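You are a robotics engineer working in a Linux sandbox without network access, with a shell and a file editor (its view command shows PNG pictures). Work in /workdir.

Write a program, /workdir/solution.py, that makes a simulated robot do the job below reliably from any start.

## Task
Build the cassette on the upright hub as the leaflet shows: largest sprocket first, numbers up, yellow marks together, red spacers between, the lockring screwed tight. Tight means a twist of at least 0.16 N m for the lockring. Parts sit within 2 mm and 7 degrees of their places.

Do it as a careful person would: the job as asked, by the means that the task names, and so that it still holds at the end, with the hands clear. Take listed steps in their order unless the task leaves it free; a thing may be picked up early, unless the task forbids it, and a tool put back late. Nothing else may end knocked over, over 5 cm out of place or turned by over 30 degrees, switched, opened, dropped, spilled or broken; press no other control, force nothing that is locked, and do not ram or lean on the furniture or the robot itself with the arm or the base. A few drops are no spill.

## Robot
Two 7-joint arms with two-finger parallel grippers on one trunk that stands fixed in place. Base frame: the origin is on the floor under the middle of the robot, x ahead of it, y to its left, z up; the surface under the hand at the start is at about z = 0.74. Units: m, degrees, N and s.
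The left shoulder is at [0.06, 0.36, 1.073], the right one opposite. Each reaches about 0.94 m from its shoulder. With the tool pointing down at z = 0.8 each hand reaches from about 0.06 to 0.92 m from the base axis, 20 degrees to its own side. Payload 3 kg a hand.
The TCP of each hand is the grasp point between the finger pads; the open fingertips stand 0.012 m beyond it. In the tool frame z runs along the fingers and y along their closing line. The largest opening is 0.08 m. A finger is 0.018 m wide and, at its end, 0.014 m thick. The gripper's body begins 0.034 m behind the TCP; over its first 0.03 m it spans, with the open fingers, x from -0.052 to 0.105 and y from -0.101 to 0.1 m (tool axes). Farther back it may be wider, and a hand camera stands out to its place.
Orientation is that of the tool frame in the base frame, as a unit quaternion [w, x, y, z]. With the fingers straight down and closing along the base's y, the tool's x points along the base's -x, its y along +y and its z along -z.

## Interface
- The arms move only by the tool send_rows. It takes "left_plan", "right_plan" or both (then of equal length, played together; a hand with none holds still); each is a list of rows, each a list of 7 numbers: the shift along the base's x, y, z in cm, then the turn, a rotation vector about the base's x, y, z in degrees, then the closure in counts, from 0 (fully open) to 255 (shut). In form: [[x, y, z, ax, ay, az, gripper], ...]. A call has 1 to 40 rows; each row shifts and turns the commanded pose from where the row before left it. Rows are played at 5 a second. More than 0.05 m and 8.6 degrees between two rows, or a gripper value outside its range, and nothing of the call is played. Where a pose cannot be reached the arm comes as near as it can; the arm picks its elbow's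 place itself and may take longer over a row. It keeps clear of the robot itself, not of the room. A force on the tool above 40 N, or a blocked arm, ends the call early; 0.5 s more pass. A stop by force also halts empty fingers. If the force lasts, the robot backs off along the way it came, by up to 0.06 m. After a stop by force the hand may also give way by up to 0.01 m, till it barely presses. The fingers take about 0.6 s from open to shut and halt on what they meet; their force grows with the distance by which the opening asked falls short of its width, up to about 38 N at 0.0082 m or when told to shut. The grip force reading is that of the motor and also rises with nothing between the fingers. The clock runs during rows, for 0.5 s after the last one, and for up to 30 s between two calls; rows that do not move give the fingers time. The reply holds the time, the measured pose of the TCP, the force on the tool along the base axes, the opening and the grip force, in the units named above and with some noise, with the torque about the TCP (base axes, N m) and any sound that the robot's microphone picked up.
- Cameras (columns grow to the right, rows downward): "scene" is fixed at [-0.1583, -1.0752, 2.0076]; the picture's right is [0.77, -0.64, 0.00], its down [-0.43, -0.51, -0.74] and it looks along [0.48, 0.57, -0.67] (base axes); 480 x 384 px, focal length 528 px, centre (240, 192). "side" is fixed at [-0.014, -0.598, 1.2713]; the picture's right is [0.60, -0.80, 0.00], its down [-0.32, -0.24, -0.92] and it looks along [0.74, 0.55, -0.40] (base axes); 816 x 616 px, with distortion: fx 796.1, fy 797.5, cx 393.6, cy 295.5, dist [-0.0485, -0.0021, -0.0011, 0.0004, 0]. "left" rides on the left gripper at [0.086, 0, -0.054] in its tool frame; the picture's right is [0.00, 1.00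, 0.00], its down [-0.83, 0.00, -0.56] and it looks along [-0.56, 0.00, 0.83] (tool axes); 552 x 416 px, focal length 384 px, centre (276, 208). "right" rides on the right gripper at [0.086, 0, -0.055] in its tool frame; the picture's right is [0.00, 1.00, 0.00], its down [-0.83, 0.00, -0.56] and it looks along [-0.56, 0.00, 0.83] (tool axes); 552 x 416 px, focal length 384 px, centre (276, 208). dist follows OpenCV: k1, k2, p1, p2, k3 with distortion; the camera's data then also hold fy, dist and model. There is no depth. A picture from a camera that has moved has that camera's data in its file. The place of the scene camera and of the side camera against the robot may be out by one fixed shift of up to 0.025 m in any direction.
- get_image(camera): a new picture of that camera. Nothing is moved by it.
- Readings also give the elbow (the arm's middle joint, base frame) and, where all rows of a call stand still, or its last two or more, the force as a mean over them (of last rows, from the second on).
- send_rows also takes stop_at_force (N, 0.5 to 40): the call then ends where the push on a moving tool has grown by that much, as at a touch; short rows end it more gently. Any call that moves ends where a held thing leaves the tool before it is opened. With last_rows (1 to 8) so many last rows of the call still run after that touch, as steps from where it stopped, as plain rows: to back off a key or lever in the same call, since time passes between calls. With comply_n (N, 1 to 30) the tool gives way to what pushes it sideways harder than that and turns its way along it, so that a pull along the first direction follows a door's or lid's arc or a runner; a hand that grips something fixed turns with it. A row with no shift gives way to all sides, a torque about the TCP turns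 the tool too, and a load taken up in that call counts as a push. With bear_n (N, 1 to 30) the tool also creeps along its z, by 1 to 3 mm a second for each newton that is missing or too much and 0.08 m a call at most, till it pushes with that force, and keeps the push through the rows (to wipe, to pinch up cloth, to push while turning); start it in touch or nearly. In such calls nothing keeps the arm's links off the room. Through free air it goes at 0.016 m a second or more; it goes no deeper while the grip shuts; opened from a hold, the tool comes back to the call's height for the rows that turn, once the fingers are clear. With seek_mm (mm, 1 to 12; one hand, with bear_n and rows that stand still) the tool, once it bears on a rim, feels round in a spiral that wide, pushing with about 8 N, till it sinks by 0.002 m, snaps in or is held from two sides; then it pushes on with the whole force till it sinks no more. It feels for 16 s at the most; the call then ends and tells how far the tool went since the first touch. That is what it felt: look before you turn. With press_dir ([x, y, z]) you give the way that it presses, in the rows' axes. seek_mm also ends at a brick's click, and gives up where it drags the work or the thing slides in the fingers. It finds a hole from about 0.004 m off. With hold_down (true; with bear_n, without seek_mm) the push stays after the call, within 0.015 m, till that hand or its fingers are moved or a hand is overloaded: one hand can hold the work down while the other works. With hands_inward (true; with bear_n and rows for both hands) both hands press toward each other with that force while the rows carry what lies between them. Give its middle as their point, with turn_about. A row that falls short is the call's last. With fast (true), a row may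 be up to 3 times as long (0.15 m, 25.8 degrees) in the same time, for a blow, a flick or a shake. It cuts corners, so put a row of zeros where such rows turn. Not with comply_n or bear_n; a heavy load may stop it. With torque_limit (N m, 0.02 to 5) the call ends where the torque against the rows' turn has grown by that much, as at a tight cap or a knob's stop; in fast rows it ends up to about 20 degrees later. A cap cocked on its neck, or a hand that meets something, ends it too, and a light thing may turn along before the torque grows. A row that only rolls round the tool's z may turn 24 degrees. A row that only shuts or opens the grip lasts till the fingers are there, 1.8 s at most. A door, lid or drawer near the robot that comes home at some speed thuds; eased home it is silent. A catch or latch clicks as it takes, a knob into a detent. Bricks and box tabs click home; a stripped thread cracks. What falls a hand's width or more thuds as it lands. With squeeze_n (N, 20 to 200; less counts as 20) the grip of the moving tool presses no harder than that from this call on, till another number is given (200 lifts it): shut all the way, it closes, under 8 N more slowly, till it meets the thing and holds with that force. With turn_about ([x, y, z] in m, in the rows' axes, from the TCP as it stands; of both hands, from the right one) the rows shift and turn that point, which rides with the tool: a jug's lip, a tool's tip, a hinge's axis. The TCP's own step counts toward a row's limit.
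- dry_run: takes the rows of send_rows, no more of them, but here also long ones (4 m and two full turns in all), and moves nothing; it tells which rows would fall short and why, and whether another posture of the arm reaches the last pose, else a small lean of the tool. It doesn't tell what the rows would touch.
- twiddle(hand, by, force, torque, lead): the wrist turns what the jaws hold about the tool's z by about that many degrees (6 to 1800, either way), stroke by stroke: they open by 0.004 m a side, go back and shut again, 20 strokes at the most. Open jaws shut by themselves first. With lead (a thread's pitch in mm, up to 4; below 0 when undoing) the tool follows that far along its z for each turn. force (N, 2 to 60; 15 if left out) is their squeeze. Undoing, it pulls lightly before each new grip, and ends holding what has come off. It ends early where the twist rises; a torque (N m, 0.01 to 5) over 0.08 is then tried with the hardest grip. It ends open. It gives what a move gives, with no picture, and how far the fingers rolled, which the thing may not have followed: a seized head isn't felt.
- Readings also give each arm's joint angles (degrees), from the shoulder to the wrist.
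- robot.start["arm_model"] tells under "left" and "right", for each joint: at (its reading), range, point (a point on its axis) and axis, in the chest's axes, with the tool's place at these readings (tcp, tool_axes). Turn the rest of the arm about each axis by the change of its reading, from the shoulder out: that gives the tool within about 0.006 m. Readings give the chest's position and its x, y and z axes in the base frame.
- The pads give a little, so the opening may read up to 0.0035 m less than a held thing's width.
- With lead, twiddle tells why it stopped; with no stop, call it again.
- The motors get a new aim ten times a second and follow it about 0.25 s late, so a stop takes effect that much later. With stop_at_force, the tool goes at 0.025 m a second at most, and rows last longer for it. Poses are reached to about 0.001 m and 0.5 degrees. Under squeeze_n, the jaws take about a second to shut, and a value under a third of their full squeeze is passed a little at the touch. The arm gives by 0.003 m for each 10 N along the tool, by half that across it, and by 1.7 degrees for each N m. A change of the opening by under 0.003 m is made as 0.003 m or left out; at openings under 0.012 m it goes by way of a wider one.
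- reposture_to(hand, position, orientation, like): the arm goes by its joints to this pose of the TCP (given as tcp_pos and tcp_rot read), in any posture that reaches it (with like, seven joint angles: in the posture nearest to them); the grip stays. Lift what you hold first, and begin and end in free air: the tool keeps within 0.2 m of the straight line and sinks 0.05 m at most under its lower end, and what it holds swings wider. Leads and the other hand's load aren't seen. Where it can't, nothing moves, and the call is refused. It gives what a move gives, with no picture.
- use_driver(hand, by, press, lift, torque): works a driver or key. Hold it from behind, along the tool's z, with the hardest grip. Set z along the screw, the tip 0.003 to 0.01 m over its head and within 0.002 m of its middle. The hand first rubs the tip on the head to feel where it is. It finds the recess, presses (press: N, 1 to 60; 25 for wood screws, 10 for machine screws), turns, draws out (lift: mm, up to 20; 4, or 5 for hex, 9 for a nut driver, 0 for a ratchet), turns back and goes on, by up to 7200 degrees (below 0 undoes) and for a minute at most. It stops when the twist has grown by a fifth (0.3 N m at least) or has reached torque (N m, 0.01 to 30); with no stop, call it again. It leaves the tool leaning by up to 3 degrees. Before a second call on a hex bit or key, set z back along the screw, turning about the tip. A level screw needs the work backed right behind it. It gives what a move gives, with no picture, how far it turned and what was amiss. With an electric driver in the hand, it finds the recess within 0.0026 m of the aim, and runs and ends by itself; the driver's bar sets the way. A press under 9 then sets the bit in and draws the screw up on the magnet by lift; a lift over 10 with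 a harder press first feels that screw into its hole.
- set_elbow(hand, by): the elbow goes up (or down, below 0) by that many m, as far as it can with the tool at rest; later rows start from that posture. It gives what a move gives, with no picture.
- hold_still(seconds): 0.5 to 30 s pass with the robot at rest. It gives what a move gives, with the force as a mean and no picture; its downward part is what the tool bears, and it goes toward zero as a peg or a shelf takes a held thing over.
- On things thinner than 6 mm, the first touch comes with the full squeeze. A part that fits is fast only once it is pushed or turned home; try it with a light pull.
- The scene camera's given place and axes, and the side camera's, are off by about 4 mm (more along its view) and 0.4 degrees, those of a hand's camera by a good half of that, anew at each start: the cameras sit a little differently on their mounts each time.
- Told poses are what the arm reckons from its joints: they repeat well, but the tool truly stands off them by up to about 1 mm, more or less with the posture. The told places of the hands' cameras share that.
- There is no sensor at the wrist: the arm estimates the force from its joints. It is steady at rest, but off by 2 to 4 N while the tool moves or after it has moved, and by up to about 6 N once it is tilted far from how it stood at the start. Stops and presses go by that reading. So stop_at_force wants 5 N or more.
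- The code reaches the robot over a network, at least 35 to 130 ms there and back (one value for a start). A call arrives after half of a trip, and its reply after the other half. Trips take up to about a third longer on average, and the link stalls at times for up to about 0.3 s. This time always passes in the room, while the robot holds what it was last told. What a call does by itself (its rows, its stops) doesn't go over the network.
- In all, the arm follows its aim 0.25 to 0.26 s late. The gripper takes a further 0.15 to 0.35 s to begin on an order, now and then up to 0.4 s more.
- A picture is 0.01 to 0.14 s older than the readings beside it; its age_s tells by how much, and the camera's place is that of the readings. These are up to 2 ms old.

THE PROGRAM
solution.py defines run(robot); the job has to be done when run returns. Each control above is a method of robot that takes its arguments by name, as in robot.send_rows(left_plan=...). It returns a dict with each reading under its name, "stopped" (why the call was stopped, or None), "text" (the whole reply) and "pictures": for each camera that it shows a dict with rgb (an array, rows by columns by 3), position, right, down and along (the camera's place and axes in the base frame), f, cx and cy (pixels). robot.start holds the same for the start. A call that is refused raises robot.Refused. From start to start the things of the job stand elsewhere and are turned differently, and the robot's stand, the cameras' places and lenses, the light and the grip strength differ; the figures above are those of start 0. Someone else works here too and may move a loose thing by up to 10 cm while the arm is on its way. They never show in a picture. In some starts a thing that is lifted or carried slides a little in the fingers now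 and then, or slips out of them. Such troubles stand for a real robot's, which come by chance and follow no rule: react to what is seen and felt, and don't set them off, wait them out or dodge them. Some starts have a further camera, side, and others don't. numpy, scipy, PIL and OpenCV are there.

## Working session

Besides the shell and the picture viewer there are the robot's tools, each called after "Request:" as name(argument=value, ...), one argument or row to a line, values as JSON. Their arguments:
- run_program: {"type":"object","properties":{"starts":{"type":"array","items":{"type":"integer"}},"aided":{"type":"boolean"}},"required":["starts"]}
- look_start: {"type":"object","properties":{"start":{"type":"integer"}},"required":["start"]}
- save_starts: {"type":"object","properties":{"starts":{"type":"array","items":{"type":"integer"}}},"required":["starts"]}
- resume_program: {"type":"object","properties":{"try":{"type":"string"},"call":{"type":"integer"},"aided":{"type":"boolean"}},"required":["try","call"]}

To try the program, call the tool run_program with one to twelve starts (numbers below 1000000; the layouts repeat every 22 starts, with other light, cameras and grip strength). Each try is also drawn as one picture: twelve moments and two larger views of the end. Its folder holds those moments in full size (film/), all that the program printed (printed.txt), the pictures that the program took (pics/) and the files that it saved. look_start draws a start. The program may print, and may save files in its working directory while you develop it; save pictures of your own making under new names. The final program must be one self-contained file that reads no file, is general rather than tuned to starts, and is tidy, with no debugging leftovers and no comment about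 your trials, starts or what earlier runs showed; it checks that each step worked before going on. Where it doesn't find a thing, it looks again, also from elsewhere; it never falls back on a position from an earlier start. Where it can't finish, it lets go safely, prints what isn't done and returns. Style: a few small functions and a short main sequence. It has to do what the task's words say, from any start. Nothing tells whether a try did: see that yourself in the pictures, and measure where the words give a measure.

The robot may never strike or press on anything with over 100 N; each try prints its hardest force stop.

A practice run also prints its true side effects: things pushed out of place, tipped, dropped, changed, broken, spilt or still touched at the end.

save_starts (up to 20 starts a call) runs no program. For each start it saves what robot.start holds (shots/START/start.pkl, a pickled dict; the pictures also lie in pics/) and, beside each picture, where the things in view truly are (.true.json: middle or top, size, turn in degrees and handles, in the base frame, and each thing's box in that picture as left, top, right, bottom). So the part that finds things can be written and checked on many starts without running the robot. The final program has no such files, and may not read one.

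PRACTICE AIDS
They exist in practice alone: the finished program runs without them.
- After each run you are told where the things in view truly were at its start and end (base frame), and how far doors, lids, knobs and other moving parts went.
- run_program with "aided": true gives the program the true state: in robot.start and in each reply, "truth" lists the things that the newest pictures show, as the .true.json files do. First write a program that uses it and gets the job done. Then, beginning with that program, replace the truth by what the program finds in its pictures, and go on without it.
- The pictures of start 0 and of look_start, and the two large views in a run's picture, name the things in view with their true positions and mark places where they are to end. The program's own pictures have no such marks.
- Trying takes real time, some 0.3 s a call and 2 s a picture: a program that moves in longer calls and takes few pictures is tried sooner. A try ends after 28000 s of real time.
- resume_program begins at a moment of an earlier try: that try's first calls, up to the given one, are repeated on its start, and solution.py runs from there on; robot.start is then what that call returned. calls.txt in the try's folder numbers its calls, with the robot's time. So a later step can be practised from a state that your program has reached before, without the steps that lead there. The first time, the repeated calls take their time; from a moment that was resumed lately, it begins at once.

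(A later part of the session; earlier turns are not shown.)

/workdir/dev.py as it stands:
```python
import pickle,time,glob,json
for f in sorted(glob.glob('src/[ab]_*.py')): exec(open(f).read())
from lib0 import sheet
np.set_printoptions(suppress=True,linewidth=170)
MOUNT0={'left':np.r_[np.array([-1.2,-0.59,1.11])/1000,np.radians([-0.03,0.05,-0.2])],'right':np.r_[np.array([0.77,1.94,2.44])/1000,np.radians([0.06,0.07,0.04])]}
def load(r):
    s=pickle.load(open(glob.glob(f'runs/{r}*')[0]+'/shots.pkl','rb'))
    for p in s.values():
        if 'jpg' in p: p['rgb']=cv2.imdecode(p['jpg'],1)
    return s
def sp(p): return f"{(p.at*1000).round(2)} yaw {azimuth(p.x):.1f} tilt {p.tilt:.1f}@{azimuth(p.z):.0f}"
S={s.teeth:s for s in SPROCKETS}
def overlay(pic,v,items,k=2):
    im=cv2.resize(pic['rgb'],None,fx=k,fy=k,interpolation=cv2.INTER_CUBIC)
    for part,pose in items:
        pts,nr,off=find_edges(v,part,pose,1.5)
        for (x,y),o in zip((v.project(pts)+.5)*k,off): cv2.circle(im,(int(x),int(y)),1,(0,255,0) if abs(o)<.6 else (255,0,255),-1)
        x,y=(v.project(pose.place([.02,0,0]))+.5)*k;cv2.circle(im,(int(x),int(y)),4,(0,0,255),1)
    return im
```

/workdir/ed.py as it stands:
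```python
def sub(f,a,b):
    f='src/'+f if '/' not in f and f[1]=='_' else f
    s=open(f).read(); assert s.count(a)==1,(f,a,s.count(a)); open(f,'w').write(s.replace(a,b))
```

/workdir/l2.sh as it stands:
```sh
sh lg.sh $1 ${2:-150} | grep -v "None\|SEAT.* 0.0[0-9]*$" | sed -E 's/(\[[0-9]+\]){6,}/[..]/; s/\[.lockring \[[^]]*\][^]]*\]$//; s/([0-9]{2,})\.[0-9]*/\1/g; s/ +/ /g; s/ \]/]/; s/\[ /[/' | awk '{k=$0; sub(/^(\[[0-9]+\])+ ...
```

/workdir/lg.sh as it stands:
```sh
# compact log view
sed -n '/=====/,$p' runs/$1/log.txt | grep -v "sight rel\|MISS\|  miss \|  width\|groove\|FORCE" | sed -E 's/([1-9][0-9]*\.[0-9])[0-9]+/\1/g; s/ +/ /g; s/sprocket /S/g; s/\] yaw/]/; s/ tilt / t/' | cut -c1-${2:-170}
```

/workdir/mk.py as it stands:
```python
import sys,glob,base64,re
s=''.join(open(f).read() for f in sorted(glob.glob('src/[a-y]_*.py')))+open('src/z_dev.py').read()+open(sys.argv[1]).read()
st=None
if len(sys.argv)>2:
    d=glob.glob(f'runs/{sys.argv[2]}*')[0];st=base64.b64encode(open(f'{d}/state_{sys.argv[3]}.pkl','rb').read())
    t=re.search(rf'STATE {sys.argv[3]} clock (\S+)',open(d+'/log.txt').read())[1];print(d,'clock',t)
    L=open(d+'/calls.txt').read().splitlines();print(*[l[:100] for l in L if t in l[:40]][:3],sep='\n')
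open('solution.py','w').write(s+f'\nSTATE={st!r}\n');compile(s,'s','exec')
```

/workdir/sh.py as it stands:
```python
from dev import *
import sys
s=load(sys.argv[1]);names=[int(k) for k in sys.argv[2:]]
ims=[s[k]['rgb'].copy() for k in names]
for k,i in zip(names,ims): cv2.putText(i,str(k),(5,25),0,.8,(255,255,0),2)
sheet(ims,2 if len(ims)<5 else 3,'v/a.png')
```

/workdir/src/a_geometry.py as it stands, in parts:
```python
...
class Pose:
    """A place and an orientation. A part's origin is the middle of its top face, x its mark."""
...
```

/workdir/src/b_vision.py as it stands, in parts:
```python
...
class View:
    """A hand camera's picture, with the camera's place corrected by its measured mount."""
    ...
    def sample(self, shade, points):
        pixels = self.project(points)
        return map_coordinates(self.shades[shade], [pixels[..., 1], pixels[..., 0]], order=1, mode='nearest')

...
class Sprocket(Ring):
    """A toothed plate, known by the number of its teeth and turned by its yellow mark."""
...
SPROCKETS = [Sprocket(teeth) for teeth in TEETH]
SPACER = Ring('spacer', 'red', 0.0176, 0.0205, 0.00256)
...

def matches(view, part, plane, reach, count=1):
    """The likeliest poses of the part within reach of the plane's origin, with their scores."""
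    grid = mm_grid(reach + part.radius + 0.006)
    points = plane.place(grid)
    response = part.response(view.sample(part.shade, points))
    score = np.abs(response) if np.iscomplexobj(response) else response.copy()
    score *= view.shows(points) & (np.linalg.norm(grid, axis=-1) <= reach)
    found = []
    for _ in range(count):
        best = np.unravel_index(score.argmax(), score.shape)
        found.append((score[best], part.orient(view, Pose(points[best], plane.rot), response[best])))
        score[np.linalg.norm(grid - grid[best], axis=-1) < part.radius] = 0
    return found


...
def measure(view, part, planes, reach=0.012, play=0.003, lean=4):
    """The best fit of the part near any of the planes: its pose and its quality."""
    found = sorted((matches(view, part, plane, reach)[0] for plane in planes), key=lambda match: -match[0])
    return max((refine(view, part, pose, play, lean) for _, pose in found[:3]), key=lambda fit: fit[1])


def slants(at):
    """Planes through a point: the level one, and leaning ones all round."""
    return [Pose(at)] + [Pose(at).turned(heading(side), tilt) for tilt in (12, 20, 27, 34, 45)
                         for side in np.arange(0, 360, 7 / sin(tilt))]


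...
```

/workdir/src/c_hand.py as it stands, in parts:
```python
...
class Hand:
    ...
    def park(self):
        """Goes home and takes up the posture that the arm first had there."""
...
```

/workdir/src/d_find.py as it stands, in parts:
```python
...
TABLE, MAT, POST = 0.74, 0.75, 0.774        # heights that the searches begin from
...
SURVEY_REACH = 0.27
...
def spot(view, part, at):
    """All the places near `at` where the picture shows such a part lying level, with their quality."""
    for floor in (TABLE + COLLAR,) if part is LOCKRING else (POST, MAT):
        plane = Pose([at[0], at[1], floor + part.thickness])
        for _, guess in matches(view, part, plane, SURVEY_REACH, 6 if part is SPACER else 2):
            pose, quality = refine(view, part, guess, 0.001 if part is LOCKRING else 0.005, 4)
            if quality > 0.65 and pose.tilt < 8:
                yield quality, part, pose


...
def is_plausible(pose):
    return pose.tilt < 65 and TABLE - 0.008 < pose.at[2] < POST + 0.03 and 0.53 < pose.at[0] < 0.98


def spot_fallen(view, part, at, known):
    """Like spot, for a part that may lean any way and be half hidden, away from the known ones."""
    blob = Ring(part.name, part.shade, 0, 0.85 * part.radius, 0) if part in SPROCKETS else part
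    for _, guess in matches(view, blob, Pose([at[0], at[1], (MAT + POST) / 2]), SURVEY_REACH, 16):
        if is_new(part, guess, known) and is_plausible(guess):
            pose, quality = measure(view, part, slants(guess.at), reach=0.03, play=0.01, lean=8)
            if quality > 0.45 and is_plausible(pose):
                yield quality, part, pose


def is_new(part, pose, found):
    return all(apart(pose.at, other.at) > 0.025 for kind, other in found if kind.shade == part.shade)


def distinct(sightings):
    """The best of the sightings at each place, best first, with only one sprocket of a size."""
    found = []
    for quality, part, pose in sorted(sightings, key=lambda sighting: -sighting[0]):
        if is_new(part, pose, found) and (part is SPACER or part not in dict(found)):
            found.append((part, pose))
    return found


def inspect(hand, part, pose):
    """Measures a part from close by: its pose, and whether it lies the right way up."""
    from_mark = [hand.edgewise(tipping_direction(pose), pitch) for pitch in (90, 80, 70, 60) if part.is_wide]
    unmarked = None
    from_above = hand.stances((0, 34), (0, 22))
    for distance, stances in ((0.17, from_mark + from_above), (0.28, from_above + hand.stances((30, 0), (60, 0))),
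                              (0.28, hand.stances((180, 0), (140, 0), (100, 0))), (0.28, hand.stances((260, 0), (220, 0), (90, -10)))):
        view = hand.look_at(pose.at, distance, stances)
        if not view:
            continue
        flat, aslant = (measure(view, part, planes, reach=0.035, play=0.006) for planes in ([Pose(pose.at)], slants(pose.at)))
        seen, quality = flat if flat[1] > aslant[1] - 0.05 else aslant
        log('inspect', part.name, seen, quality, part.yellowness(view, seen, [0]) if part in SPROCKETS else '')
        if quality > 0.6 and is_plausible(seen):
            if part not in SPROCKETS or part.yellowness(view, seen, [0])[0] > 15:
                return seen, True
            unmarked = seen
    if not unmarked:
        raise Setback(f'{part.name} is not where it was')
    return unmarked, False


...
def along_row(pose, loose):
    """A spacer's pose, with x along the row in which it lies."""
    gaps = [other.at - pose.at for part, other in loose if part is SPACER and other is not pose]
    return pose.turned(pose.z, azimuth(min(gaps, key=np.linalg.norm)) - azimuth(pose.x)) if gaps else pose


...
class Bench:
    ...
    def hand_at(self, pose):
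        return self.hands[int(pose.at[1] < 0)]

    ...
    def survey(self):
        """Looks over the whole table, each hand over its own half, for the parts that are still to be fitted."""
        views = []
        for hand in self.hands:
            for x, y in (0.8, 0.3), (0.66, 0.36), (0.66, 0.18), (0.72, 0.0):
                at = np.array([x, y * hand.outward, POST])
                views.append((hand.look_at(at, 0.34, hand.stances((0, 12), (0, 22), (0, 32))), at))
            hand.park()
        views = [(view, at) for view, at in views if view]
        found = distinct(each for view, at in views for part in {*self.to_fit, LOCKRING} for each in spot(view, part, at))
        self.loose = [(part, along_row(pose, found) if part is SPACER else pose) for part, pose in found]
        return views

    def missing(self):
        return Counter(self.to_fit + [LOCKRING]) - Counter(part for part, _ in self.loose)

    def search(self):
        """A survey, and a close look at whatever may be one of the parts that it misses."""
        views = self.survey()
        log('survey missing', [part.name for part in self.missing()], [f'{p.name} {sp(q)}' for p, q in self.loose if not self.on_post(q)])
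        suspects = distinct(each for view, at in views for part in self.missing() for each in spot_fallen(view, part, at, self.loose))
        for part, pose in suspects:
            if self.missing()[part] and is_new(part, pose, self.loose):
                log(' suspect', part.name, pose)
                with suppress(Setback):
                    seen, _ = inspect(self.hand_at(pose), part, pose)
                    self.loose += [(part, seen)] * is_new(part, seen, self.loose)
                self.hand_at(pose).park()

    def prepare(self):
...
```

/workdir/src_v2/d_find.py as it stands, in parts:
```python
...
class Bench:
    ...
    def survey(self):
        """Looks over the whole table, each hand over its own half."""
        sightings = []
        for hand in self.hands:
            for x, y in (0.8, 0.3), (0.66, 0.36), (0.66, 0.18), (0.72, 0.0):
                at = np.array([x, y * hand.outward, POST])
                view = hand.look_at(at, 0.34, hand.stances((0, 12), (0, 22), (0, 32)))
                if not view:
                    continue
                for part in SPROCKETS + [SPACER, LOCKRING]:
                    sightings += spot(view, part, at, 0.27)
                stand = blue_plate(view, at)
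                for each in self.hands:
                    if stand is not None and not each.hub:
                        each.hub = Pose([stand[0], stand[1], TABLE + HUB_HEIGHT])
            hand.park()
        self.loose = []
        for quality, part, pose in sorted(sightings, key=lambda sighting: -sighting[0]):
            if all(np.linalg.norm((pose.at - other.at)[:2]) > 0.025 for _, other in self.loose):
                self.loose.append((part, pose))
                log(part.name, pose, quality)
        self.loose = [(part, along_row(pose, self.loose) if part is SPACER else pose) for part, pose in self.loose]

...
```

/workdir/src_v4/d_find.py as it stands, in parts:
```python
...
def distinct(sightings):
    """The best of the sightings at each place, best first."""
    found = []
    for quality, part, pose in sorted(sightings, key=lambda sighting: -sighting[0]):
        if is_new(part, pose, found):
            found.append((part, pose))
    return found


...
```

```bash
cd /workdir && cat > t16.py <<'EOF'
from dev import *
import sys
log=lambda *a:None
exec(open('src/c_hand.py').read());exec(open('src/d_find.py').read())
def up(p): return p and Pose(p[0],Rotation.from_quat(p[1]))
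CASES=[('040_start5',59,{26:(733,-113),20:(714,-204),14:(707,208)}),('040_start6',37,{22:(810,215),14:(711,178)}),('040_start6',110,{20:(736,-216),14:(722,189)}),
('040_start6',73,{26:(744,-182),20:(735,-216)}),('037_start2',93,{24:(837,-202),26:(722,-293),16:(701,-335),22:(892,184)}),('037_start2',39,{28:(872,243)}),('040_start5',37,{28:(724,148)}),('040_start5',117,{22:(835,193)})]
def views_of(run,k0):
    s=load(run);views=[]
    for k in range(k0,k0+8):
        p=s[k];v=View(p,p['mount'],up(p['hub']));views.append((v,v.at+v.axes[:,2]*.34))
    return views
if __name__=='__main__':
  for run,k0,tr in CASES[int(sys.argv[1])::2]:
    views=views_of(run,k0)
    found=distinct(e for v,at in views for part in SPROCKETS for e in spot(v,part,at))
    for v,_ in views:
        st=v.shades['steel'];v.shades['c120']=np.minimum(st,120);v.shades['c100']=np.clip(st,60,100);v.shades['log']=np.log(np.maximum(st,30))
        g=cv2.GaussianBlur(st,(0,0),6);d=st-g;v.shades['norm']=d/(np.sqrt(cv2.GaussianBlur(d*d,(0,0),8))+8)
    for n,xy in tr.items():
        out=[]
        for shade in ('steel','c120','c100','log','norm'):
            P=Sprocket(n);P.shade=shade
            c=sorted([(sc,g) for v,at in views for sc,g in matches(v,P,Pose([*at[:2],.762]),.27,5) if is_plausible(g) and is_new(S[n],g,found)],key=lambda m:-m[0])
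            out.append((shade,[i for i,(sc,g) in enumerate(c) if np.hypot(*(g.at[:2]*1000-xy))<30][:3]))
        print(run,k0,n,*out,flush=True)
EOF
(python t16.py 0 > /tmp/o0 2>&1 & python t16.py 1 > /tmp/o1 2>&1; wait); cat /tmp/o0 /tmp/o1
```

```text
040_start5 59 26 ('steel', []) ('c120', [2, 13]) ('c100', [1]) ('log', [5]) ('norm', [1])
040_start5 59 20 ('steel', [0, 4, 11]) ('c120', [0, 2, 3]) ('c100', [0, 1, 2]) ('log', [0, 3, 4]) ('norm', [0, 1, 3])
040_start5 59 14 ('steel', [0]) ('c120', [1, 20]) ('c100', [0, 22]) ('log', [0]) ('norm', [0])
040_start6 110 20 ('steel', [5, 24]) ('c120', [0, 16, 20]) ('c100', [0, 15, 18]) ('log', [5, 20, 23]) ('norm', [1, 20, 21])
040_start6 110 14 ('steel', [20]) ('c120', [0, 1, 4]) ('c100', [0, 4, 8]) ('log', [0, 7, 12]) ('norm', [0, 4, 12])
037_start2 93 24 ('steel', [1, 2, 19]) ('c120', [2, 10, 12]) ('c100', [4, 8, 9]) ('log', [1, 3, 22]) ('norm', [3, 5, 8])
037_start2 93 26 ('steel', [0, 4, 17]) ('c120', [1, 2, 3]) ('c100', [1, 2, 3]) ('log', [0, 2, 8]) ('norm', [0, 2, 5])
037_start2 93 16 ('steel', [3, 9, 23]) ('c120', [2, 12]) ('c100', [4, 17]) ('log', [1, 18, 19]) ('norm', [0, 13, 17])
037_start2 93 22 ('steel', [20]) ('c120', [3]) ('c100', [5]) ('log', [6]) ('norm', [6])
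040_start5 37 28 ('steel', [0, 1, 2]) ('c120', [0, 1, 2]) ('c100', [0, 1, 2]) ('log', [0, 1, 2]) ('norm', [0, 1, 2])
040_start6 37 22 ('steel', [0, 2, 4]) ('c120', [0, 2, 5]) ('c100', [0, 3, 4]) ('log', [0, 1, 2]) ('norm', [0, 2, 7])
040_start6 37 14 ('steel', []) ('c120', [0, 10]) ('c100', [0]) ('log', [0]) ('norm', [0])
040_start6 73 26 ('steel', [2, 7, 24]) ('c120', [0, 1, 3]) ('c100', [0, 1, 2]) ('log', [0, 6, 8]) ('norm', [0, 3, 7])
040_start6 73 20 ('steel', [3, 9, 19]) ('c120', [0, 7, 21]) ('c100', [0, 8, 15]) ('log', [1, 14, 20]) ('norm', [0, 5, 9])
037_start2 39 28 ('steel', [0]) ('c120', [0]) ('c100', [0]) ('log', [0]) ('norm', [0])
040_start5 117 22 ('steel', [0, 1]) ('c120', [0, 1]) ('c100', [0, 1]) ('log', [0, 1]) ('norm', [0, 1])
```

```bash
cd /workdir && cat > /tmp/e.py <<'EOF'
from ed import sub
s=open('src/d_find.py').read()
a=s.index('def spot_fallen');b=s.index('def is_new')
s=s[:a]+'''def spot_fallen(views, part, known):
    """Places apart from the known ones where the part may lie leaning, dull or half hidden, likeliest first."""
    hints = [(score, view, guess) for view, at in views
             for score, guess in matches(view, part, Pose([*at[:2], (MAT + POST) / 2]), SURVEY_REACH, 10 if part is SPACER else 5, 65)
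             if is_plausible(guess) and is_new(part, guess, known)]
    fits = [measure(view, part, slants(guess.at), reach=0.03, play=0.01, lean=8)
            for _, view, guess in sorted(hints, key=lambda hint: -hint[0])[:12]]
    return [pose for _, pose in distinct((quality, part, pose) for pose, quality in fits if quality > 0.45 and is_plausible(pose))]


'''+s[b:]
open('src/d_find.py','w').write(s)
sub('src/b_vision.py','''def matches(view, part, plane, reach, count=1):
    """The likeliest poses of the part within reach of the plane's origin, with their scores."""''','''def matches(view, part, plane, reach, count=1, contrast=None):
    """The likeliest poses of the part within reach of the plane's origin, with their scores.

    With a limit to the contrast, a dull part counts for as much as a shiny one.
    """''')
sub('src/b_vision.py','''    response = part.response(view.sample(part.shade, points))
''','''    flat = view.sample(part.shade, points)
    response = part.response(np.minimum(flat, np.percentile(view.shades[part.shade], 25) + contrast) if contrast else flat)
''')
sub('src/d_find.py','''    """The best of the sightings at each place, best first, with only one sprocket of a size."""''','''    """The best of the sightings at each place, best first."""''')
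sub('src/d_find.py','''        if is_new(part, pose, found) and (part is SPACER or part not in dict(found)):
''','''        if is_new(part, pose, found):
''')
sub('src/d_find.py','''        self.loose = [(part, along_row(pose, found) if part is SPACER else pose) for part, pose in found]
''','''        self.loose = []
        for part, pose in found:
            if self.missing()[part]:
                self.loose.append((part, along_row(pose, found) if part is SPACER else pose))
''')
sub('src/d_find.py','''        suspects = distinct(each for view, at in views for part in self.missing() for each in spot_fallen(view, part, at, self.loose))
        for part, pose in suspects:
            if self.missing()[part] and is_new(part, pose, self.loose):
                log(' suspect', part.name, pose)
                with suppress(Setback):
                    seen, _ = inspect(self.hand_at(pose), part, pose)
                    self.loose += [(part, seen)] * is_new(part, seen, self.loose)
                self.hand_at(pose).park()
''','''        for part in self.missing():
            for pose in spot_fallen(views, part, self.loose):
                if self.missing()[part]:
                    log(' suspect', part.name, pose)
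                    with suppress(Setback):
                        seen, _ = inspect(self.hand_at(pose), part, pose)
                        self.loose += [(part, seen)] * is_new(part, seen, self.loose)
                    self.hand_at(pose).park()
''')
sub('src/d_find.py','''            unmarked = seen
''','''            unmarked = seen if quality > 0.75 else unmarked
''')
sub('src/d_find.py','if quality > 0.65 and pose.tilt < 8:','if quality > (0.8 if part in SPROCKETS else 0.65) and pose.tilt < 8:')
EOF
python /tmp/e.py; cat > t17.py <<'EOF'
from t16 import *
for run,k0,tr in CASES[int(sys.argv[1])::2]:
    views=views_of(run,k0)
    found=distinct(e for v,at in views for part in SPROCKETS for e in spot(v,part,at))
    for n,xy in tr.items():
        t=time.time();r=spot_fallen(views,S[n],found)
        print(run,k0,n,[bool(np.hypot(*(g.at[:2]*1000-xy))<15) for g in r],round(time.time()-t),flush=True)
EOF
(python t17.py 0 > /tmp/o0 2>&1 & python t17.py 1 > /tmp/o1 2>&1; wait); cat /tmp/o0 /tmp/o1
```

```text
040_start5 59 26 [True] 20
040_start5 59 20 [True] 21
040_start5 59 14 [True, False, False] 10
040_start6 110 20 [True, False] 16
040_start6 110 14 [True, False] 11
037_start2 93 24 [True, False] 23
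037_start2 93 26 [True, False] 21
037_start2 93 16 [True] 17
037_start2 93 22 [True, False] 19
040_start5 37 28 [True] 20
040_start6 37 22 [True] 15
040_start6 37 14 [True, False] 14
040_start6 73 26 [True] 21
040_start6 73 20 [False, True] 17
037_start2 39 28 [True] 25
040_start5 117 22 [True] 15
```

```bash
cd /workdir && sed -i 's/^SEED=.*/SEED=2;WHICH=(0,2,4,6,8);LAST={True:16,False:26}/' x9.py && python mk.py x9.py
```

```text
(no output)
```

Request:
run_program(
  starts=[7,8],
)

```text
start 7: the program ran to its end; ended at 2118 s after 944 calls; force stops 0; side effects: none; picture: runs/041_start7/film.png
truly, at the start (base frame, m): cassette sprocket middle [0.833, 0.399, 0.775], turned -62.0 degrees; cassette sprocket middle [0.852, 0.24, 0.775], turned -61.0 degrees; cassette sprocket middle [0.705, 0.412, 0.775], turned -82.0 degrees; cassette sprocket middle [0.718, 0.307, 0.775], turned -98.0 degrees; cassette sprocket middle [0.732, 0.195, 0.775], turned -114.0 degrees; spacer ring middle [0.609, 0.394, 0.775], turned -83.0 degrees; spacer ring middle [0.618, 0.32, 0.775], turned -83.0 degrees; spacer ring middle [0.627, 0.246, 0.775], turned -83.0 degrees; spacer ring middle [0.636, 0.171, 0.775], turned -83.0 degrees; cassette sprocket middle [0.852, -0.2, 0.775], turned -101.0 degrees; cassette sprocket middle [0.844, -0.359, 0.775], turned -99.0 degrees; cassette sprocket middle [0.721, -0.203, 0.775], turned -125.0 degrees; cassette sprocket middle [0.72, -0.343, 0.775], turned -124.0 degrees; spacer ring middle [0.631, -0.156, 0.775], turned -93.0 degrees; spacer ring middle [0.627, -0.231, 0.775], turned -93.0 degrees; spacer ring middle [0.623, -0.306, 0.775], turned -93.0 degrees
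truly, at the end (base frame, m): cassette sprocket middle [0.768, -0.015, 0.865], turned -91.0 degrees; cassette sprocket middle [0.84, 0.236, 0.772], turned -66.0 degrees; cassette sprocket middle [0.705, 0.412, 0.775], turned -82.0 degrees; cassette sprocket middle [0.718, 0.307, 0.775], turned -98.0 degrees; cassette sprocket middle [0.719, 0.142, 0.751], turned -85.0 degrees; spacer ring middle [0.609, 0.394, 0.775], turned -83.0 degrees; spacer ring middle [0.618, 0.32, 0.775], turned -83.0 degrees; spacer ring middle [0.627, 0.246, 0.775], turned -83.0 degrees; spacer ring middle [0.636, 0.171, 0.775], turned -83.0 degrees; cassette sprocket middle [0.768, -0.015, 0.868], turned -90.0 degrees; cassette sprocket middle [0.768, -0.015, 0.867], turned -91.0 degrees; cassette sprocket middle [0.773, -0.128, 0.751], turned -120.0 degrees; cassette sprocket middle [0.72, -0.343, 0.775], turned -124.0 degrees; spacer ring middle [0.631, -0.156, 0.775], turned -93.0 degrees; spacer ring middle [0.627, -0.231, 0.775], turned -93.0 degrees; spacer ring middle [0.623, -0.306, 0.775], turned -93.0 degrees

start 8: the program ran to its end; ended at 2402 s after 1080 calls; force stops 0; side effects: none; picture: runs/041_start8/film.png
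truly, at the start (base frame, m): cassette sprocket middle [0.842, 0.307, 0.775], turned -72.0 degrees; cassette sprocket middle [0.832, 0.147, 0.775], turned -72.0 degrees; cassette sprocket middle [0.719, 0.343, 0.775], turned -92.0 degrees; cassette sprocket middle [0.712, 0.237, 0.775], turned -109.0 degrees; cassette sprocket middle [0.705, 0.125, 0.775], turned -125.0 degrees; spacer ring middle [0.62, 0.343, 0.775], turned -94.0 degrees; spacer ring middle [0.616, 0.268, 0.775], turned -94.0 degrees; spacer ring middle [0.611, 0.193, 0.775], turned -94.0 degrees; spacer ring middle [0.607, 0.119, 0.775], turned -94.0 degrees; cassette sprocket middle [0.863, -0.249, 0.775], turned -109.0 degrees; cassette sprocket middle [0.832, -0.406, 0.775], turned -108.0 degrees; cassette sprocket middle [0.732, -0.234, 0.775], turned -133.0 degrees; cassette sprocket middle [0.711, -0.372, 0.775], turned -133.0 degrees; spacer ring middle [0.65, -0.175, 0.775], turned -101.0 degrees; spacer ring middle [0.636, -0.248, 0.775], turned -101.0 degrees; spacer ring middle [0.621, -0.322, 0.775], turned -101.0 degrees
truly, at the end (base frame, m): cassette sprocket middle [0.769, -0.065, 0.865], turned -90.0 degrees; cassette sprocket middle [0.705, -0.066, 0.746], turned -143.0 degrees; cassette sprocket middle [0.72, 0.341, 0.775], turned -93.0 degrees; cassette sprocket middle [0.713, 0.235, 0.775], turned -109.0 degrees; cassette sprocket middle [0.71, 0.1, 0.768], turned -59.0 degrees; spacer ring middle [0.622, 0.342, 0.775], turned -94.0 degrees; spacer ring middle [0.617, 0.267, 0.775], turned -94.0 degrees; spacer ring middle [0.612, 0.192, 0.775], turned -94.0 degrees; spacer ring middle [0.608, 0.117, 0.775], turned -94.0 degrees; cassette sprocket middle [0.825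, -0.167, 0.755], turned -73.0 degrees; cassette sprocket middle [0.765, -0.21, 0.769], turned -86.0 degrees; cassette sprocket middle [0.751, -0.173, 0.751], turned 164.0 degrees; cassette sprocket middle [0.713, -0.374, 0.775], turned -133.0 degrees; spacer ring middle [0.653, -0.176, 0.775], turned -101.0 degrees; spacer ring middle [0.638, -0.25, 0.775], turned -101.0 degrees; spacer ring middle [0.624, -0.323, 0.775], turned -101.0 degrees
```

```bash
cd /workdir; for s in 7 8; do sh l2.sh 041_start$s | grep -v "suspect\|^ reached\|set down"; echo; done
```

```text
===== S28 [830 400 774] -151 t0.4@-81
[36]inspect S28 [832 398 776] -152 t0.3@180 1.0 [52]
 mark off 2.2 True
DROP left [764 171 904] 92 t152@3
SETBACK dropped
[..]survey missing ['S28', 'S22', 'S14'] 
[46]inspect S28 [750 135 761] -139 t19@-79 0.979 [97]
[47]inspect S22 [839 233 774] -157 t27@-157 1.0 [96]
[48]inspect S14 [719 297 779] 10 t7.5@-65 0.2781 [0.]
[52]inspect S14 [823 247 779] -97 t40@168 0.3203 [73]
[56]SEAT S28 [2.1 2.1 37] 3.2 t25 -39 0.1
===== S28 [750 135 761] -139 t19@-79
[57]inspect S28 [749 135 761] -139 t19@-79 0.9788 [89]
fallen grip [713 130 769] 100 t172@101 hits 0 0
 gripped 0.0441 0.0453
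 to post, twist 0 [810 420 788] 58 t168@-119
[58]inspect S28 [839 398 775] -179 t22@-2 1.0 [100]
 mark off -2.0 True
[64]SEAT S28 [-0.2 0.07 -0.46] 0.0 t0.1 -10 1.0
===== S26 [844 -359 775] 170 t0.2@-177
[65]inspect S26 [844 -359 775] 170 t0.0@44 1.0 [127]
 mark off 0.4822 True
DROP right [759 -185 933] -90 t151@-0
SETBACK dropped
[..]survey missing ['S26', 'S24', 'S22', 'S20'] ['lockring [646 -68 748] -0.0 t2.4@-109', 'S14 [718 141 755] y
[75]inspect S26 [756 -166 768] 168 t19@52 0.3301 [23]
[77]inspect S24 [859 -197 775] 158 t9.3@13 1.0 [179]
[78]inspect S22 [839 234 774] -157 t27@-157 1.0 [102]
[79]inspect S20 [725 -190 773] 3.6 t21@69 0.564 [0.]
[83]SEAT S26 [-3.2 0.15 6.8] 7.0 t7.8 179 0.48
===== S26 [750 -164 768] 163 t16@65
[84]inspect S26 [750 -164 767] 163 t16@65 0.9679 [158]
fallen grip [718 -151 775] -115 t172@-115 hits 0 0
 gripped 0.0389 0.0413
 to post, twist 0 [815 -357 789] -98 t171@80
[85]inspect S26 [852 -358 774] 179 t24@3 1.0 [137]
 mark off 2.5 True
 right t=818 [715 -22 892] F[-6.2, 7.3, 10] w0.0019 SEEK [-0.0004, -0.0063, -0.007] 
[95]SEAT S26 [-0.19 -0.34 -0.37] -0.6 t0.4 -5 0.72
===== S24 [859 -197 775] 158 t9.3@13
[96]inspect S24 [859 -197 775] 158 t9.8@13 1.0 [172]
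 mark off 24 True
DROP right [617 44 889] -90 t151@-0
SETBACK dropped
[..]survey missing ['S22', 'S20'] ['S14 [718 141 755] -175 t0.4@138', 'lockring [651 -65 748] yaw -0.1 
[106]inspect S22 [839 234 774] -157 t27@-157 1.0 [99]
[107]inspect S20 [726 -189 772] 134 t29@69 0.996 [114]
[108]SEAT S24 [1.2 -3.4 15] 4.4 t11 -160 0.36
===== S24 [589 36 744] 150 t0.2@103
[109]inspect S24 [591 34 742] 151 t0.1@-115 0.9967 [163]
fallen grip [562 48 749] -114 t180@0 hits 0 0
 gripped 0.0336 0.0372
 to post, twist 0 [827 -202 791] -86 t179@-86
[110]inspect S24 [862 -198 773] -177 t26@5 1.0 [146]
 mark off 1.8 True
[114]SEAT S24 [-0.21 -0.29 -0.11] 0.0 t0.4 -53 0.69
===== S22 [839 234 774] -157 t27@-157
[115]inspect S22 [839 234 774] -156 t27@-157 1.0 [101]
SETBACK the left hand fell short
[..]survey missing ['S22', 'S20'] ['lockring [646 -68 748] -0.0 t2.6@-124', 'S14 [718 141 756] yaw -175 tilt 0
[124]inspect S22 [839 234 773] -156 t27@-159 1.0 [109]
[125]inspect S20 [726 -189 772] 134 t29@68 0.9878 [131]
[126]SEAT S22 [0.59 0.15 27] 1.3 t19 175 0.24
===== S22 [839 234 773] -156 t27@-159
[127]inspect S22 [839 234 773] -156 t27@-159 1.0 [104]
SETBACK the left hand fell short
[..]survey missing ['S22', 'S20'] ['lockring [646 -68 748] -0.0 t2.7@-100', 'S14 [718 141 755] yaw -175 tilt 0
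[136]inspect S22 [839 234 773] -156 t27@-159 1.0 [95]
[137]inspect S20 [726 -189 772] 134 t29@68 0.9918 [122]
[138]SEAT S22 [0.69 -0.09 27] 1.3 t19 175 0.22
===== S22 [839 234 773] -156 t27@-159
[139]inspect S22 [839 234 774] -156 t27@-159 1.0 [97]
SETBACK the left hand fell short
[..]survey missing ['S22', 'S20'] ['lockring [646 -68 748] -0.0 t2.3@-133', 'S14 [718 141 755] yaw -175 tilt 
[148]inspect S22 [839 234 773] -156 t27@-159 1.0 [101]
[149]inspect S20 [726 -188 772] 134 t29@68 0.9918 [116]
[150]SEAT S22 [-4.0 -2.2 27] 0.6 t21 -161 0.26
===== S22 [839 234 773] -156 t27@-159
[151]inspect S22 [839 234 774] -156 t27@-159 1.0 [101]
GAVE UP S22 the left hand fell short
===== S20 [726 -188 772] 134 t29@68
[152]inspect S20 [726 -189 772] 134 t29@68 0.9837 [110]
 mark off 115 True
DROP right [616 44 875] -90 t152@-1
SETBACK dropped
[..]survey missing [] ['lockring [646 -68 748] -0.0 t2.1@-121', 'S14 [718 141 754] yaw -175 tilt 0.5
[161]SEAT S20 [1.4 -3.6 31] -3.3 t21 -173 0.25
===== S20 [672 47 744] 5.7 t0.1@-43
[162]inspect S20 [674 46 741] 6.1 t0.2@-136 0.8532 [0.]
fallen grip [671 18 750] 167 t164@-12 hits 0 0
 gripped 0.0229 0.0292
 right t=1607 [667 18 761] F[-0.4, 0.5, -0.5] w0.0 stopped in row 3 (right hand): the held thing left the tool
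SETBACK stopped in row 3 (right hand): the held thing left the tool; the commanded pose is now the measured one
[..]survey missing [] ['lockring [646 -68 748] -0.0 t2.6@-127', 'S14 [718 141 755] yaw -175 tilt 0.5
[174]SEAT S20 [4.0 0.33 35] 8.3 t19 156 0.21
===== S20 [662 54 744] 3.0 t0.2@57
[175]inspect S20 [664 54 741] 3.4 t0.1@-137 0.8697 [0.]
fallen grip [678 79 749] 150 t180@0 hits 0 0
 gripped 0.0252 0.0292
 to post, twist 0 [707 -226 792] -33 t179@-72
[179]inspect S20 [725 -201 776] -5.5 t6.3@27 0.8692 [0.]
 mark off -143 False
[187]inspect S20 [622 45 742] 91 t0.1@-134 1.0 [141]
fallen grip [621 73 749] -178 t180@0 hits 0 0
 gripped 0.0252 0.0292
 to post, twist 0 [694 -200 791] -90 t179@73
[188]inspect S20 [726 -199 776] 175 t9.9@38 1.0 [166]
 mark off 28 True
[190]inspect S20 [623 42 742] 153 t0.1@-116 1.0 [153]
fallen grip [594 44 749] -93 t180@0 hits 0 0
 gripped 0.0273 0.0292
 to post, twist 0 [697 -212 791] -67 t179@-61
[191]inspect S20 [729 -197 773] 168 t30@42 0.9878 [129]
 mark off 49 True
[192]inspect S20 [623 45 742] 131 t0.1@-140 1.0 [149]
fallen grip [605 67 749] -140 t180@0 hits 0 0
 gripped 0.0254 0.0292
 to post, twist 0 [694 -200 791] -91 t179@-92
 right t=2026 [672 -132 888] F[-0.1, -0.1, -2.8] w0.0 stopped in row 9 (right hand): the held thing left the tool
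SETBACK stopped in row 9 (right hand): the held thing left the tool; the commanded pose is now the measured one
[..]survey missing [] ['lockring [646 -68 748] -0.0 t1.9@-126', 'S14 [718 141 755] yaw -176 tilt 0.4
[201]SEAT S20 [0.63 0.76 38] -7.2 t23 174 0.24
===== S20 [771 -127 752] 150 t0.2@-134
[202]inspect S20 [769 -127 752] 150 t0.8@-171 1.0 [53]
fallen grip [742 -119 760] -103 t172@76 hits 0 0
 gripped 0.0 0.0292
GAVE UP S20 S20 is not between the fingers
END

===== S28 [841 307 777] -162 t0.3@-176
[34]inspect S28 [841 307 776] -162 t0.1@-89 1.0 [38]
 mark off -1.0 True
DROP left [756 106 938] 90 t151@-0
SETBACK dropped
[..]survey missing ['S28', 'S22', 'S14'] 
[46]inspect S28 [721 52 759] -139 t17@-79 1.0 [106]
[47]inspect S22 [821 135 773] 168 t26@-127 1.0 [126]
[48]inspect S14 [701 81 762] 4.3 t53@-63 0.2047 [0.]
[52]inspect S14 [742 78 774] -13 t27@40 0.3588 [0.]
===== S28 [721 52 759] -139 t17@-79
[56]inspect S28 [721 53 759] -139 t17@-79 1.0 [109]
fallen grip [686 46 767] 101 t180@0 hits 0 0
 gripped 0.0442 0.0453
 to post, twist 0 [817 327 789] 59 t163@-120
[57]inspect S28 [847 305 776] -179 t6.5@-26 1.0 [34]
 mark off -5.4 True
[64]SEAT S28 [0.65 -0.03 -0.44] -0.0 t0.2 -118 1.0
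===== S26 [831 -406 775] 162 t0.4@-173
[65]inspect S26 [831 -406 775] 162 t0.1@60 1.0 [122]
 mark off -0.502 True
DROP right [757 -235 971] -89 t151@-0
SETBACK dropped
[..]survey missing ['S22', 'S20'] 
[77]inspect S22 [821 135 773] 168 t26@-127 1.0 [131]
[78]inspect S20 [764 -243 779] -2.9 t5.3@163 0.1461 [0.]
[82]SEAT S26 [-2.9 0.4 6.1] 7.4 t8.2 176 0.49
===== S26 [753 -235 777] 178 t1.0@-175
[83]inspect S26 [753 -236 777] 178 t0.2@66 0.8344 [100]
SETBACK the right hand fell short
[..]survey missing ['S22', 'S20'] 
[94]inspect S22 [821 135 773] 168 t26@-127 1.0 [118]
[95]SEAT S26 [-2.9 0.43 6.1] 7.5 t8.2 176 0.49
===== S26 [750 -234 779] -179 t4.2@-180
[96]inspect S26 [748 -234 779] -179 t3.9@178 0.8679 [97]
SETBACK the right hand fell short
[..]survey missing ['S26', 'S22', 'S20'] 
[109]inspect S26 [774 -198 770] 179 t20@89 0.9196 [99]
[110]inspect S22 [821 135 773] 168 t26@-127 1.0 [133]
[111]inspect S20 [729 -225 778] 142 t19@89 0.631 [118]
[112]SEAT S26 [-2.5 0.15 6.9] 7.2 t8.1 179 0.46
===== S26 [774 -198 770] 179 t20@89
[113]inspect S26 [774 -198 770] 179 t19@89 0.9293 [94]
fallen grip [739 -198 778] -91 t180@0 hits 3 0
 gripped 0.0373 0.0413
 to post, twist 0 [733 -237 789] -91 t159@88
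[114]inspect S26 [767 -236 779] 176 t9.1@86 0.8454 [95]
GAVE UP S26 the right hand fell short
===== S24 [865 -250 775] 160 t0.3@-152
[115]inspect S24 [865 -250 775] 160 t0.1@62 0.9735 [141]
SETBACK the right hand fell short
[..]survey missing ['S22', 'S20'] 
[126]inspect S22 [821 135 773] 168 t26@-127 1.0 [128]
[127]inspect S20 [745 -193 768] -65 t22@47 0.6275 [9.1]
[131]SEAT S24 [-6.7 -2.6 13] -3.6 t16 -164 0.31
===== S24 [866 -250 775] 161 t0.6@-178
[132]inspect S24 [864 -249 775] 161 t0.1@52 0.9934 [148]
 mark off 1.7 True
DROP right [757 -235 930] -90 t152@0
SETBACK dropped
[..]survey missing ['S24', 'S22', 'S20'] 
[144]inspect S24 [791 -230 766] 176 t17@17 0.8231 [95]
[145]inspect S22 [821 135 773] 168 t26@-127 1.0 [122]
[146]inspect S20 [750 -171 751] 73 t0.2@-74 0.705 [96]
[147]SEAT S24 [-7.0 -1.7 12] -2.4 t15 -170 0.33
===== S24 [791 -230 766] 176 t17@17
[148]inspect S24 [791 -230 766] 176 t17@17 0.8095 [101]
fallen grip [802 -261 774] -162 t172@17 hits 0 0
 gripped 0.0 0.0372
SETBACK S24 is not between the fingers
[..]survey missing ['S24', 'S22', 'S20'] 
[159]inspect S24 [792 -238 766] -177 t17@14 0.88 [129]
[160]inspect S22 [822 135 773] 168 t26@-127 1.0 [139]
[161]inspect S20 [750 -171 751] 73 t1.0@-133 0.6775 [48]
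[162]SEAT S24 [-6.9 1.6 12] 2.0 t15 171 0.32
===== S24 [792 -238 766] -177 t17@14
[163]inspect S24 [793 -238 767] -177 t17@14 0.8567 [121]
fallen grip [800 -269 774] 13 t180@0 hits 0 0
 gripped 0.0 0.0372
GAVE UP S24 S24 is not between the fingers
===== S22 [822 135 773] 168 t26@-127
[164]inspect S22 [821 135 773] 168 t26@-127 1.0 [131]
 mark off -52 True
DROP left [616 -85 940] 90 t152@0
SETBACK dropped
[..]survey missing ['S22', 'S20'] 
[177]inspect S22 [702 -81 746] -5.3 t6.3@179 0.8593 [0.]
[180]inspect S20 [750 -171 752] 73 t1.4@-165 0.6725 [47]
[181]SEAT S22 [-7.8 -2.5 22] 4.2 t20 -167 0.27
===== S22 [702 -80 746] -5.3 t6.5@-178
[182]inspect S22 [703 -79 747] -5.3 t6.1@-179 0.8768 [0.]
fallen grip [711 -50 757] 160 t140@-20 hits 0 7
 gripped 0.0 0.0332
SETBACK S22 is not between the fingers
[..]survey missing ['S22', 'S20'] 
[194]inspect S22 [703 -67 747] -4.3 t6.1@-179 0.8556 [0.]
[196]inspect S20 [749 -173 752] 74 t1.3@174 0.6775 [50]
[197]SEAT S22 [-7.6 -2.5 22] 4.2 t20 -168 0.23
===== S22 [703 -66 746] -4.4 t6.5@-177
[198]inspect S22 [704 -65 747] -4.3 t6.3@-179 0.8394 [0.]
fallen grip [691 -93 757] 158 t140@-21 hits 0 5
 gripped 0.0 0.0332
SETBACK S22 is not between the fingers
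[..]survey missing ['S22', 'S20'] 
[210]inspect S22 [703 -67 746] -4.4 t6.0@179 0.8509 [0.]
[212]inspect S20 [750 -173 752] 74 t1.3@177 0.685 [47]
[213]SEAT S22 [-7.2 -3. 23] 3.6 t20 -166 0.28
===== S22 [703 -66 746] -4.3 t6.5@-178
[214]inspect S22 [704 -65 747] -4.3 t6.4@-178 0.8504 [0.]
fallen grip [691 -93 757] 159 t140@-21 hits 0 14
 gripped 0.0 0.0332
GAVE UP S22 S22 is not between the fingers
===== S20 [750 -173 752] 74 t1.3@177
[216]inspect S20 [750 -173 752] 74 t1.3@164 0.6825 [48]
fallen grip [777 -179 760] -105 t172@74 hits 0 1
SETBACK the right hand fell short
[..]survey missing ['S20'] 
[227]inspect S20 [749 -173 751] 74 t0.1@15 0.6226 [26]
[228]SEAT S20 [2.0 0.52 42] -8.7 t25 177 0.19
===== S20 [749 -173 751] 74 t0.1@15
[229]inspect S20 [750 -172 752] 74 t1.2@-176 0.625 [44]
fallen grip [778 -179 760] -108 t164@72 hits 0 165
SETBACK the right hand fell short
[..]survey missing ['S20'] 
[240]inspect S20 [749 -173 751] 74 t0.9@-150 0.6475 [37]
[241]SEAT S20 [2.1 0.35 42] -8.9 t24 178 0.19
===== S20 [749 -173 751] 74 t0.9@-150
[242]inspect S20 [750 -173 751] 74 t1.4@-139 0.6625 [35]
fallen grip [721 -169 759] -93 t172@86 hits 0 0
SETBACK the right hand fell short
[..]survey missing ['S20'] 
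[253]inspect S20 [750 -173 752] 74 t1.0@-161 0.63 [39]
[254]SEAT S20 [1.8 0.32 42] -8.8 t25 178 0.2
===== S20 [750 -173 752] 74 t1.0@-161
[255]inspect S20 [749 -172 752] 74 t1.1@-176 0.625 [40]
fallen grip [777 -179 761] -108 t164@71 hits 0 152
GAVE UP S20 the right hand fell short
END
```

```bash
cd /workdir && grep -A4 "^\[115\]" runs/041_start7/log.txt | cut -c1-170; grep -A4 "^\[83\]\|^\[115\]\|^\[242\]" runs/041_start8/log.txt | cut -c1-170; python sh.py 041_start7 115 116 202 203 2>/dev/null || python sh.py 041_start7 115 116 202
```

```text
[115]inspect sprocket 22 [839.84 234.79 774.45] yaw -156.8 tilt 27.8@-157 1.0 [101.74]
   MISS left [ 0.03 -0.23  6.72] 0.6785 [845.5 211.4 782.5]
SETBACK the left hand fell short
[116][117]   MISS left [-0.4  0.6 -6.9] 0.8214 [ 579.6  360.6 1043.1]
[118][119][120][121][122][123]survey missing ['sprocket 22', 'sprocket 20'] ['lockring [646.36 -68.83 748.41] yaw -0.0 tilt 2.6@-124', 'sprocket 14 [718.72 141.24 756.38]
[83]inspect sprocket 26 [ 753.19 -236.01  777.35] yaw 178.9 tilt 0.2@66 0.8344 [100.56]
   MISS right [0.04 0.28 5.53] 0.2574 [ 720.  -235.1  790.8]
SETBACK the right hand fell short
[84][85]   MISS right [-0.2 -0.4 -6.3] 0.1384 [ 579.8 -360.4 1043.7]
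[86][87][88][89][90][91][92][93]survey missing ['sprocket 22', 'sprocket 20'] ['lockring [674.37 -11.23 748.3 ] yaw -0.0 tilt 3.2@-110']
--
[115]inspect sprocket 24 [ 865.5  -250.76  775.57] yaw 160.0 tilt 0.1@62 0.9735 [141.87]
   MISS right [0.34 0.58 6.96] 0.1573 [ 838.4 -240.2  790.4]
SETBACK the right hand fell short
[116][117]   MISS right [-0.4 -1.  -7.8] 0.1384 [ 579.6 -361.  1042.2]
[118][119][120][121][122][123][124][125]survey missing ['sprocket 22', 'sprocket 20'] ['lockring [674.7  -11.12 748.35] yaw -0.0 tilt 3.1@-108']
--
[242]inspect sprocket 20 [ 750.   -173.06  751.78] yaw 74.1 tilt 1.4@-139 0.6625 [35.93]
fallen grip [ 721.78 -169.66  759.81] yaw -93.7 tilt 172.0@86 hits 0 0
   MISS right [1.52 0.86 5.89] 0.6599 [ 723.3 -168.8  773.7]
SETBACK the right hand fell short
[243][244]   MISS right [-2.1 -0.5 -7. ] 0.6393 [ 577.9 -360.5 1043. ]
```

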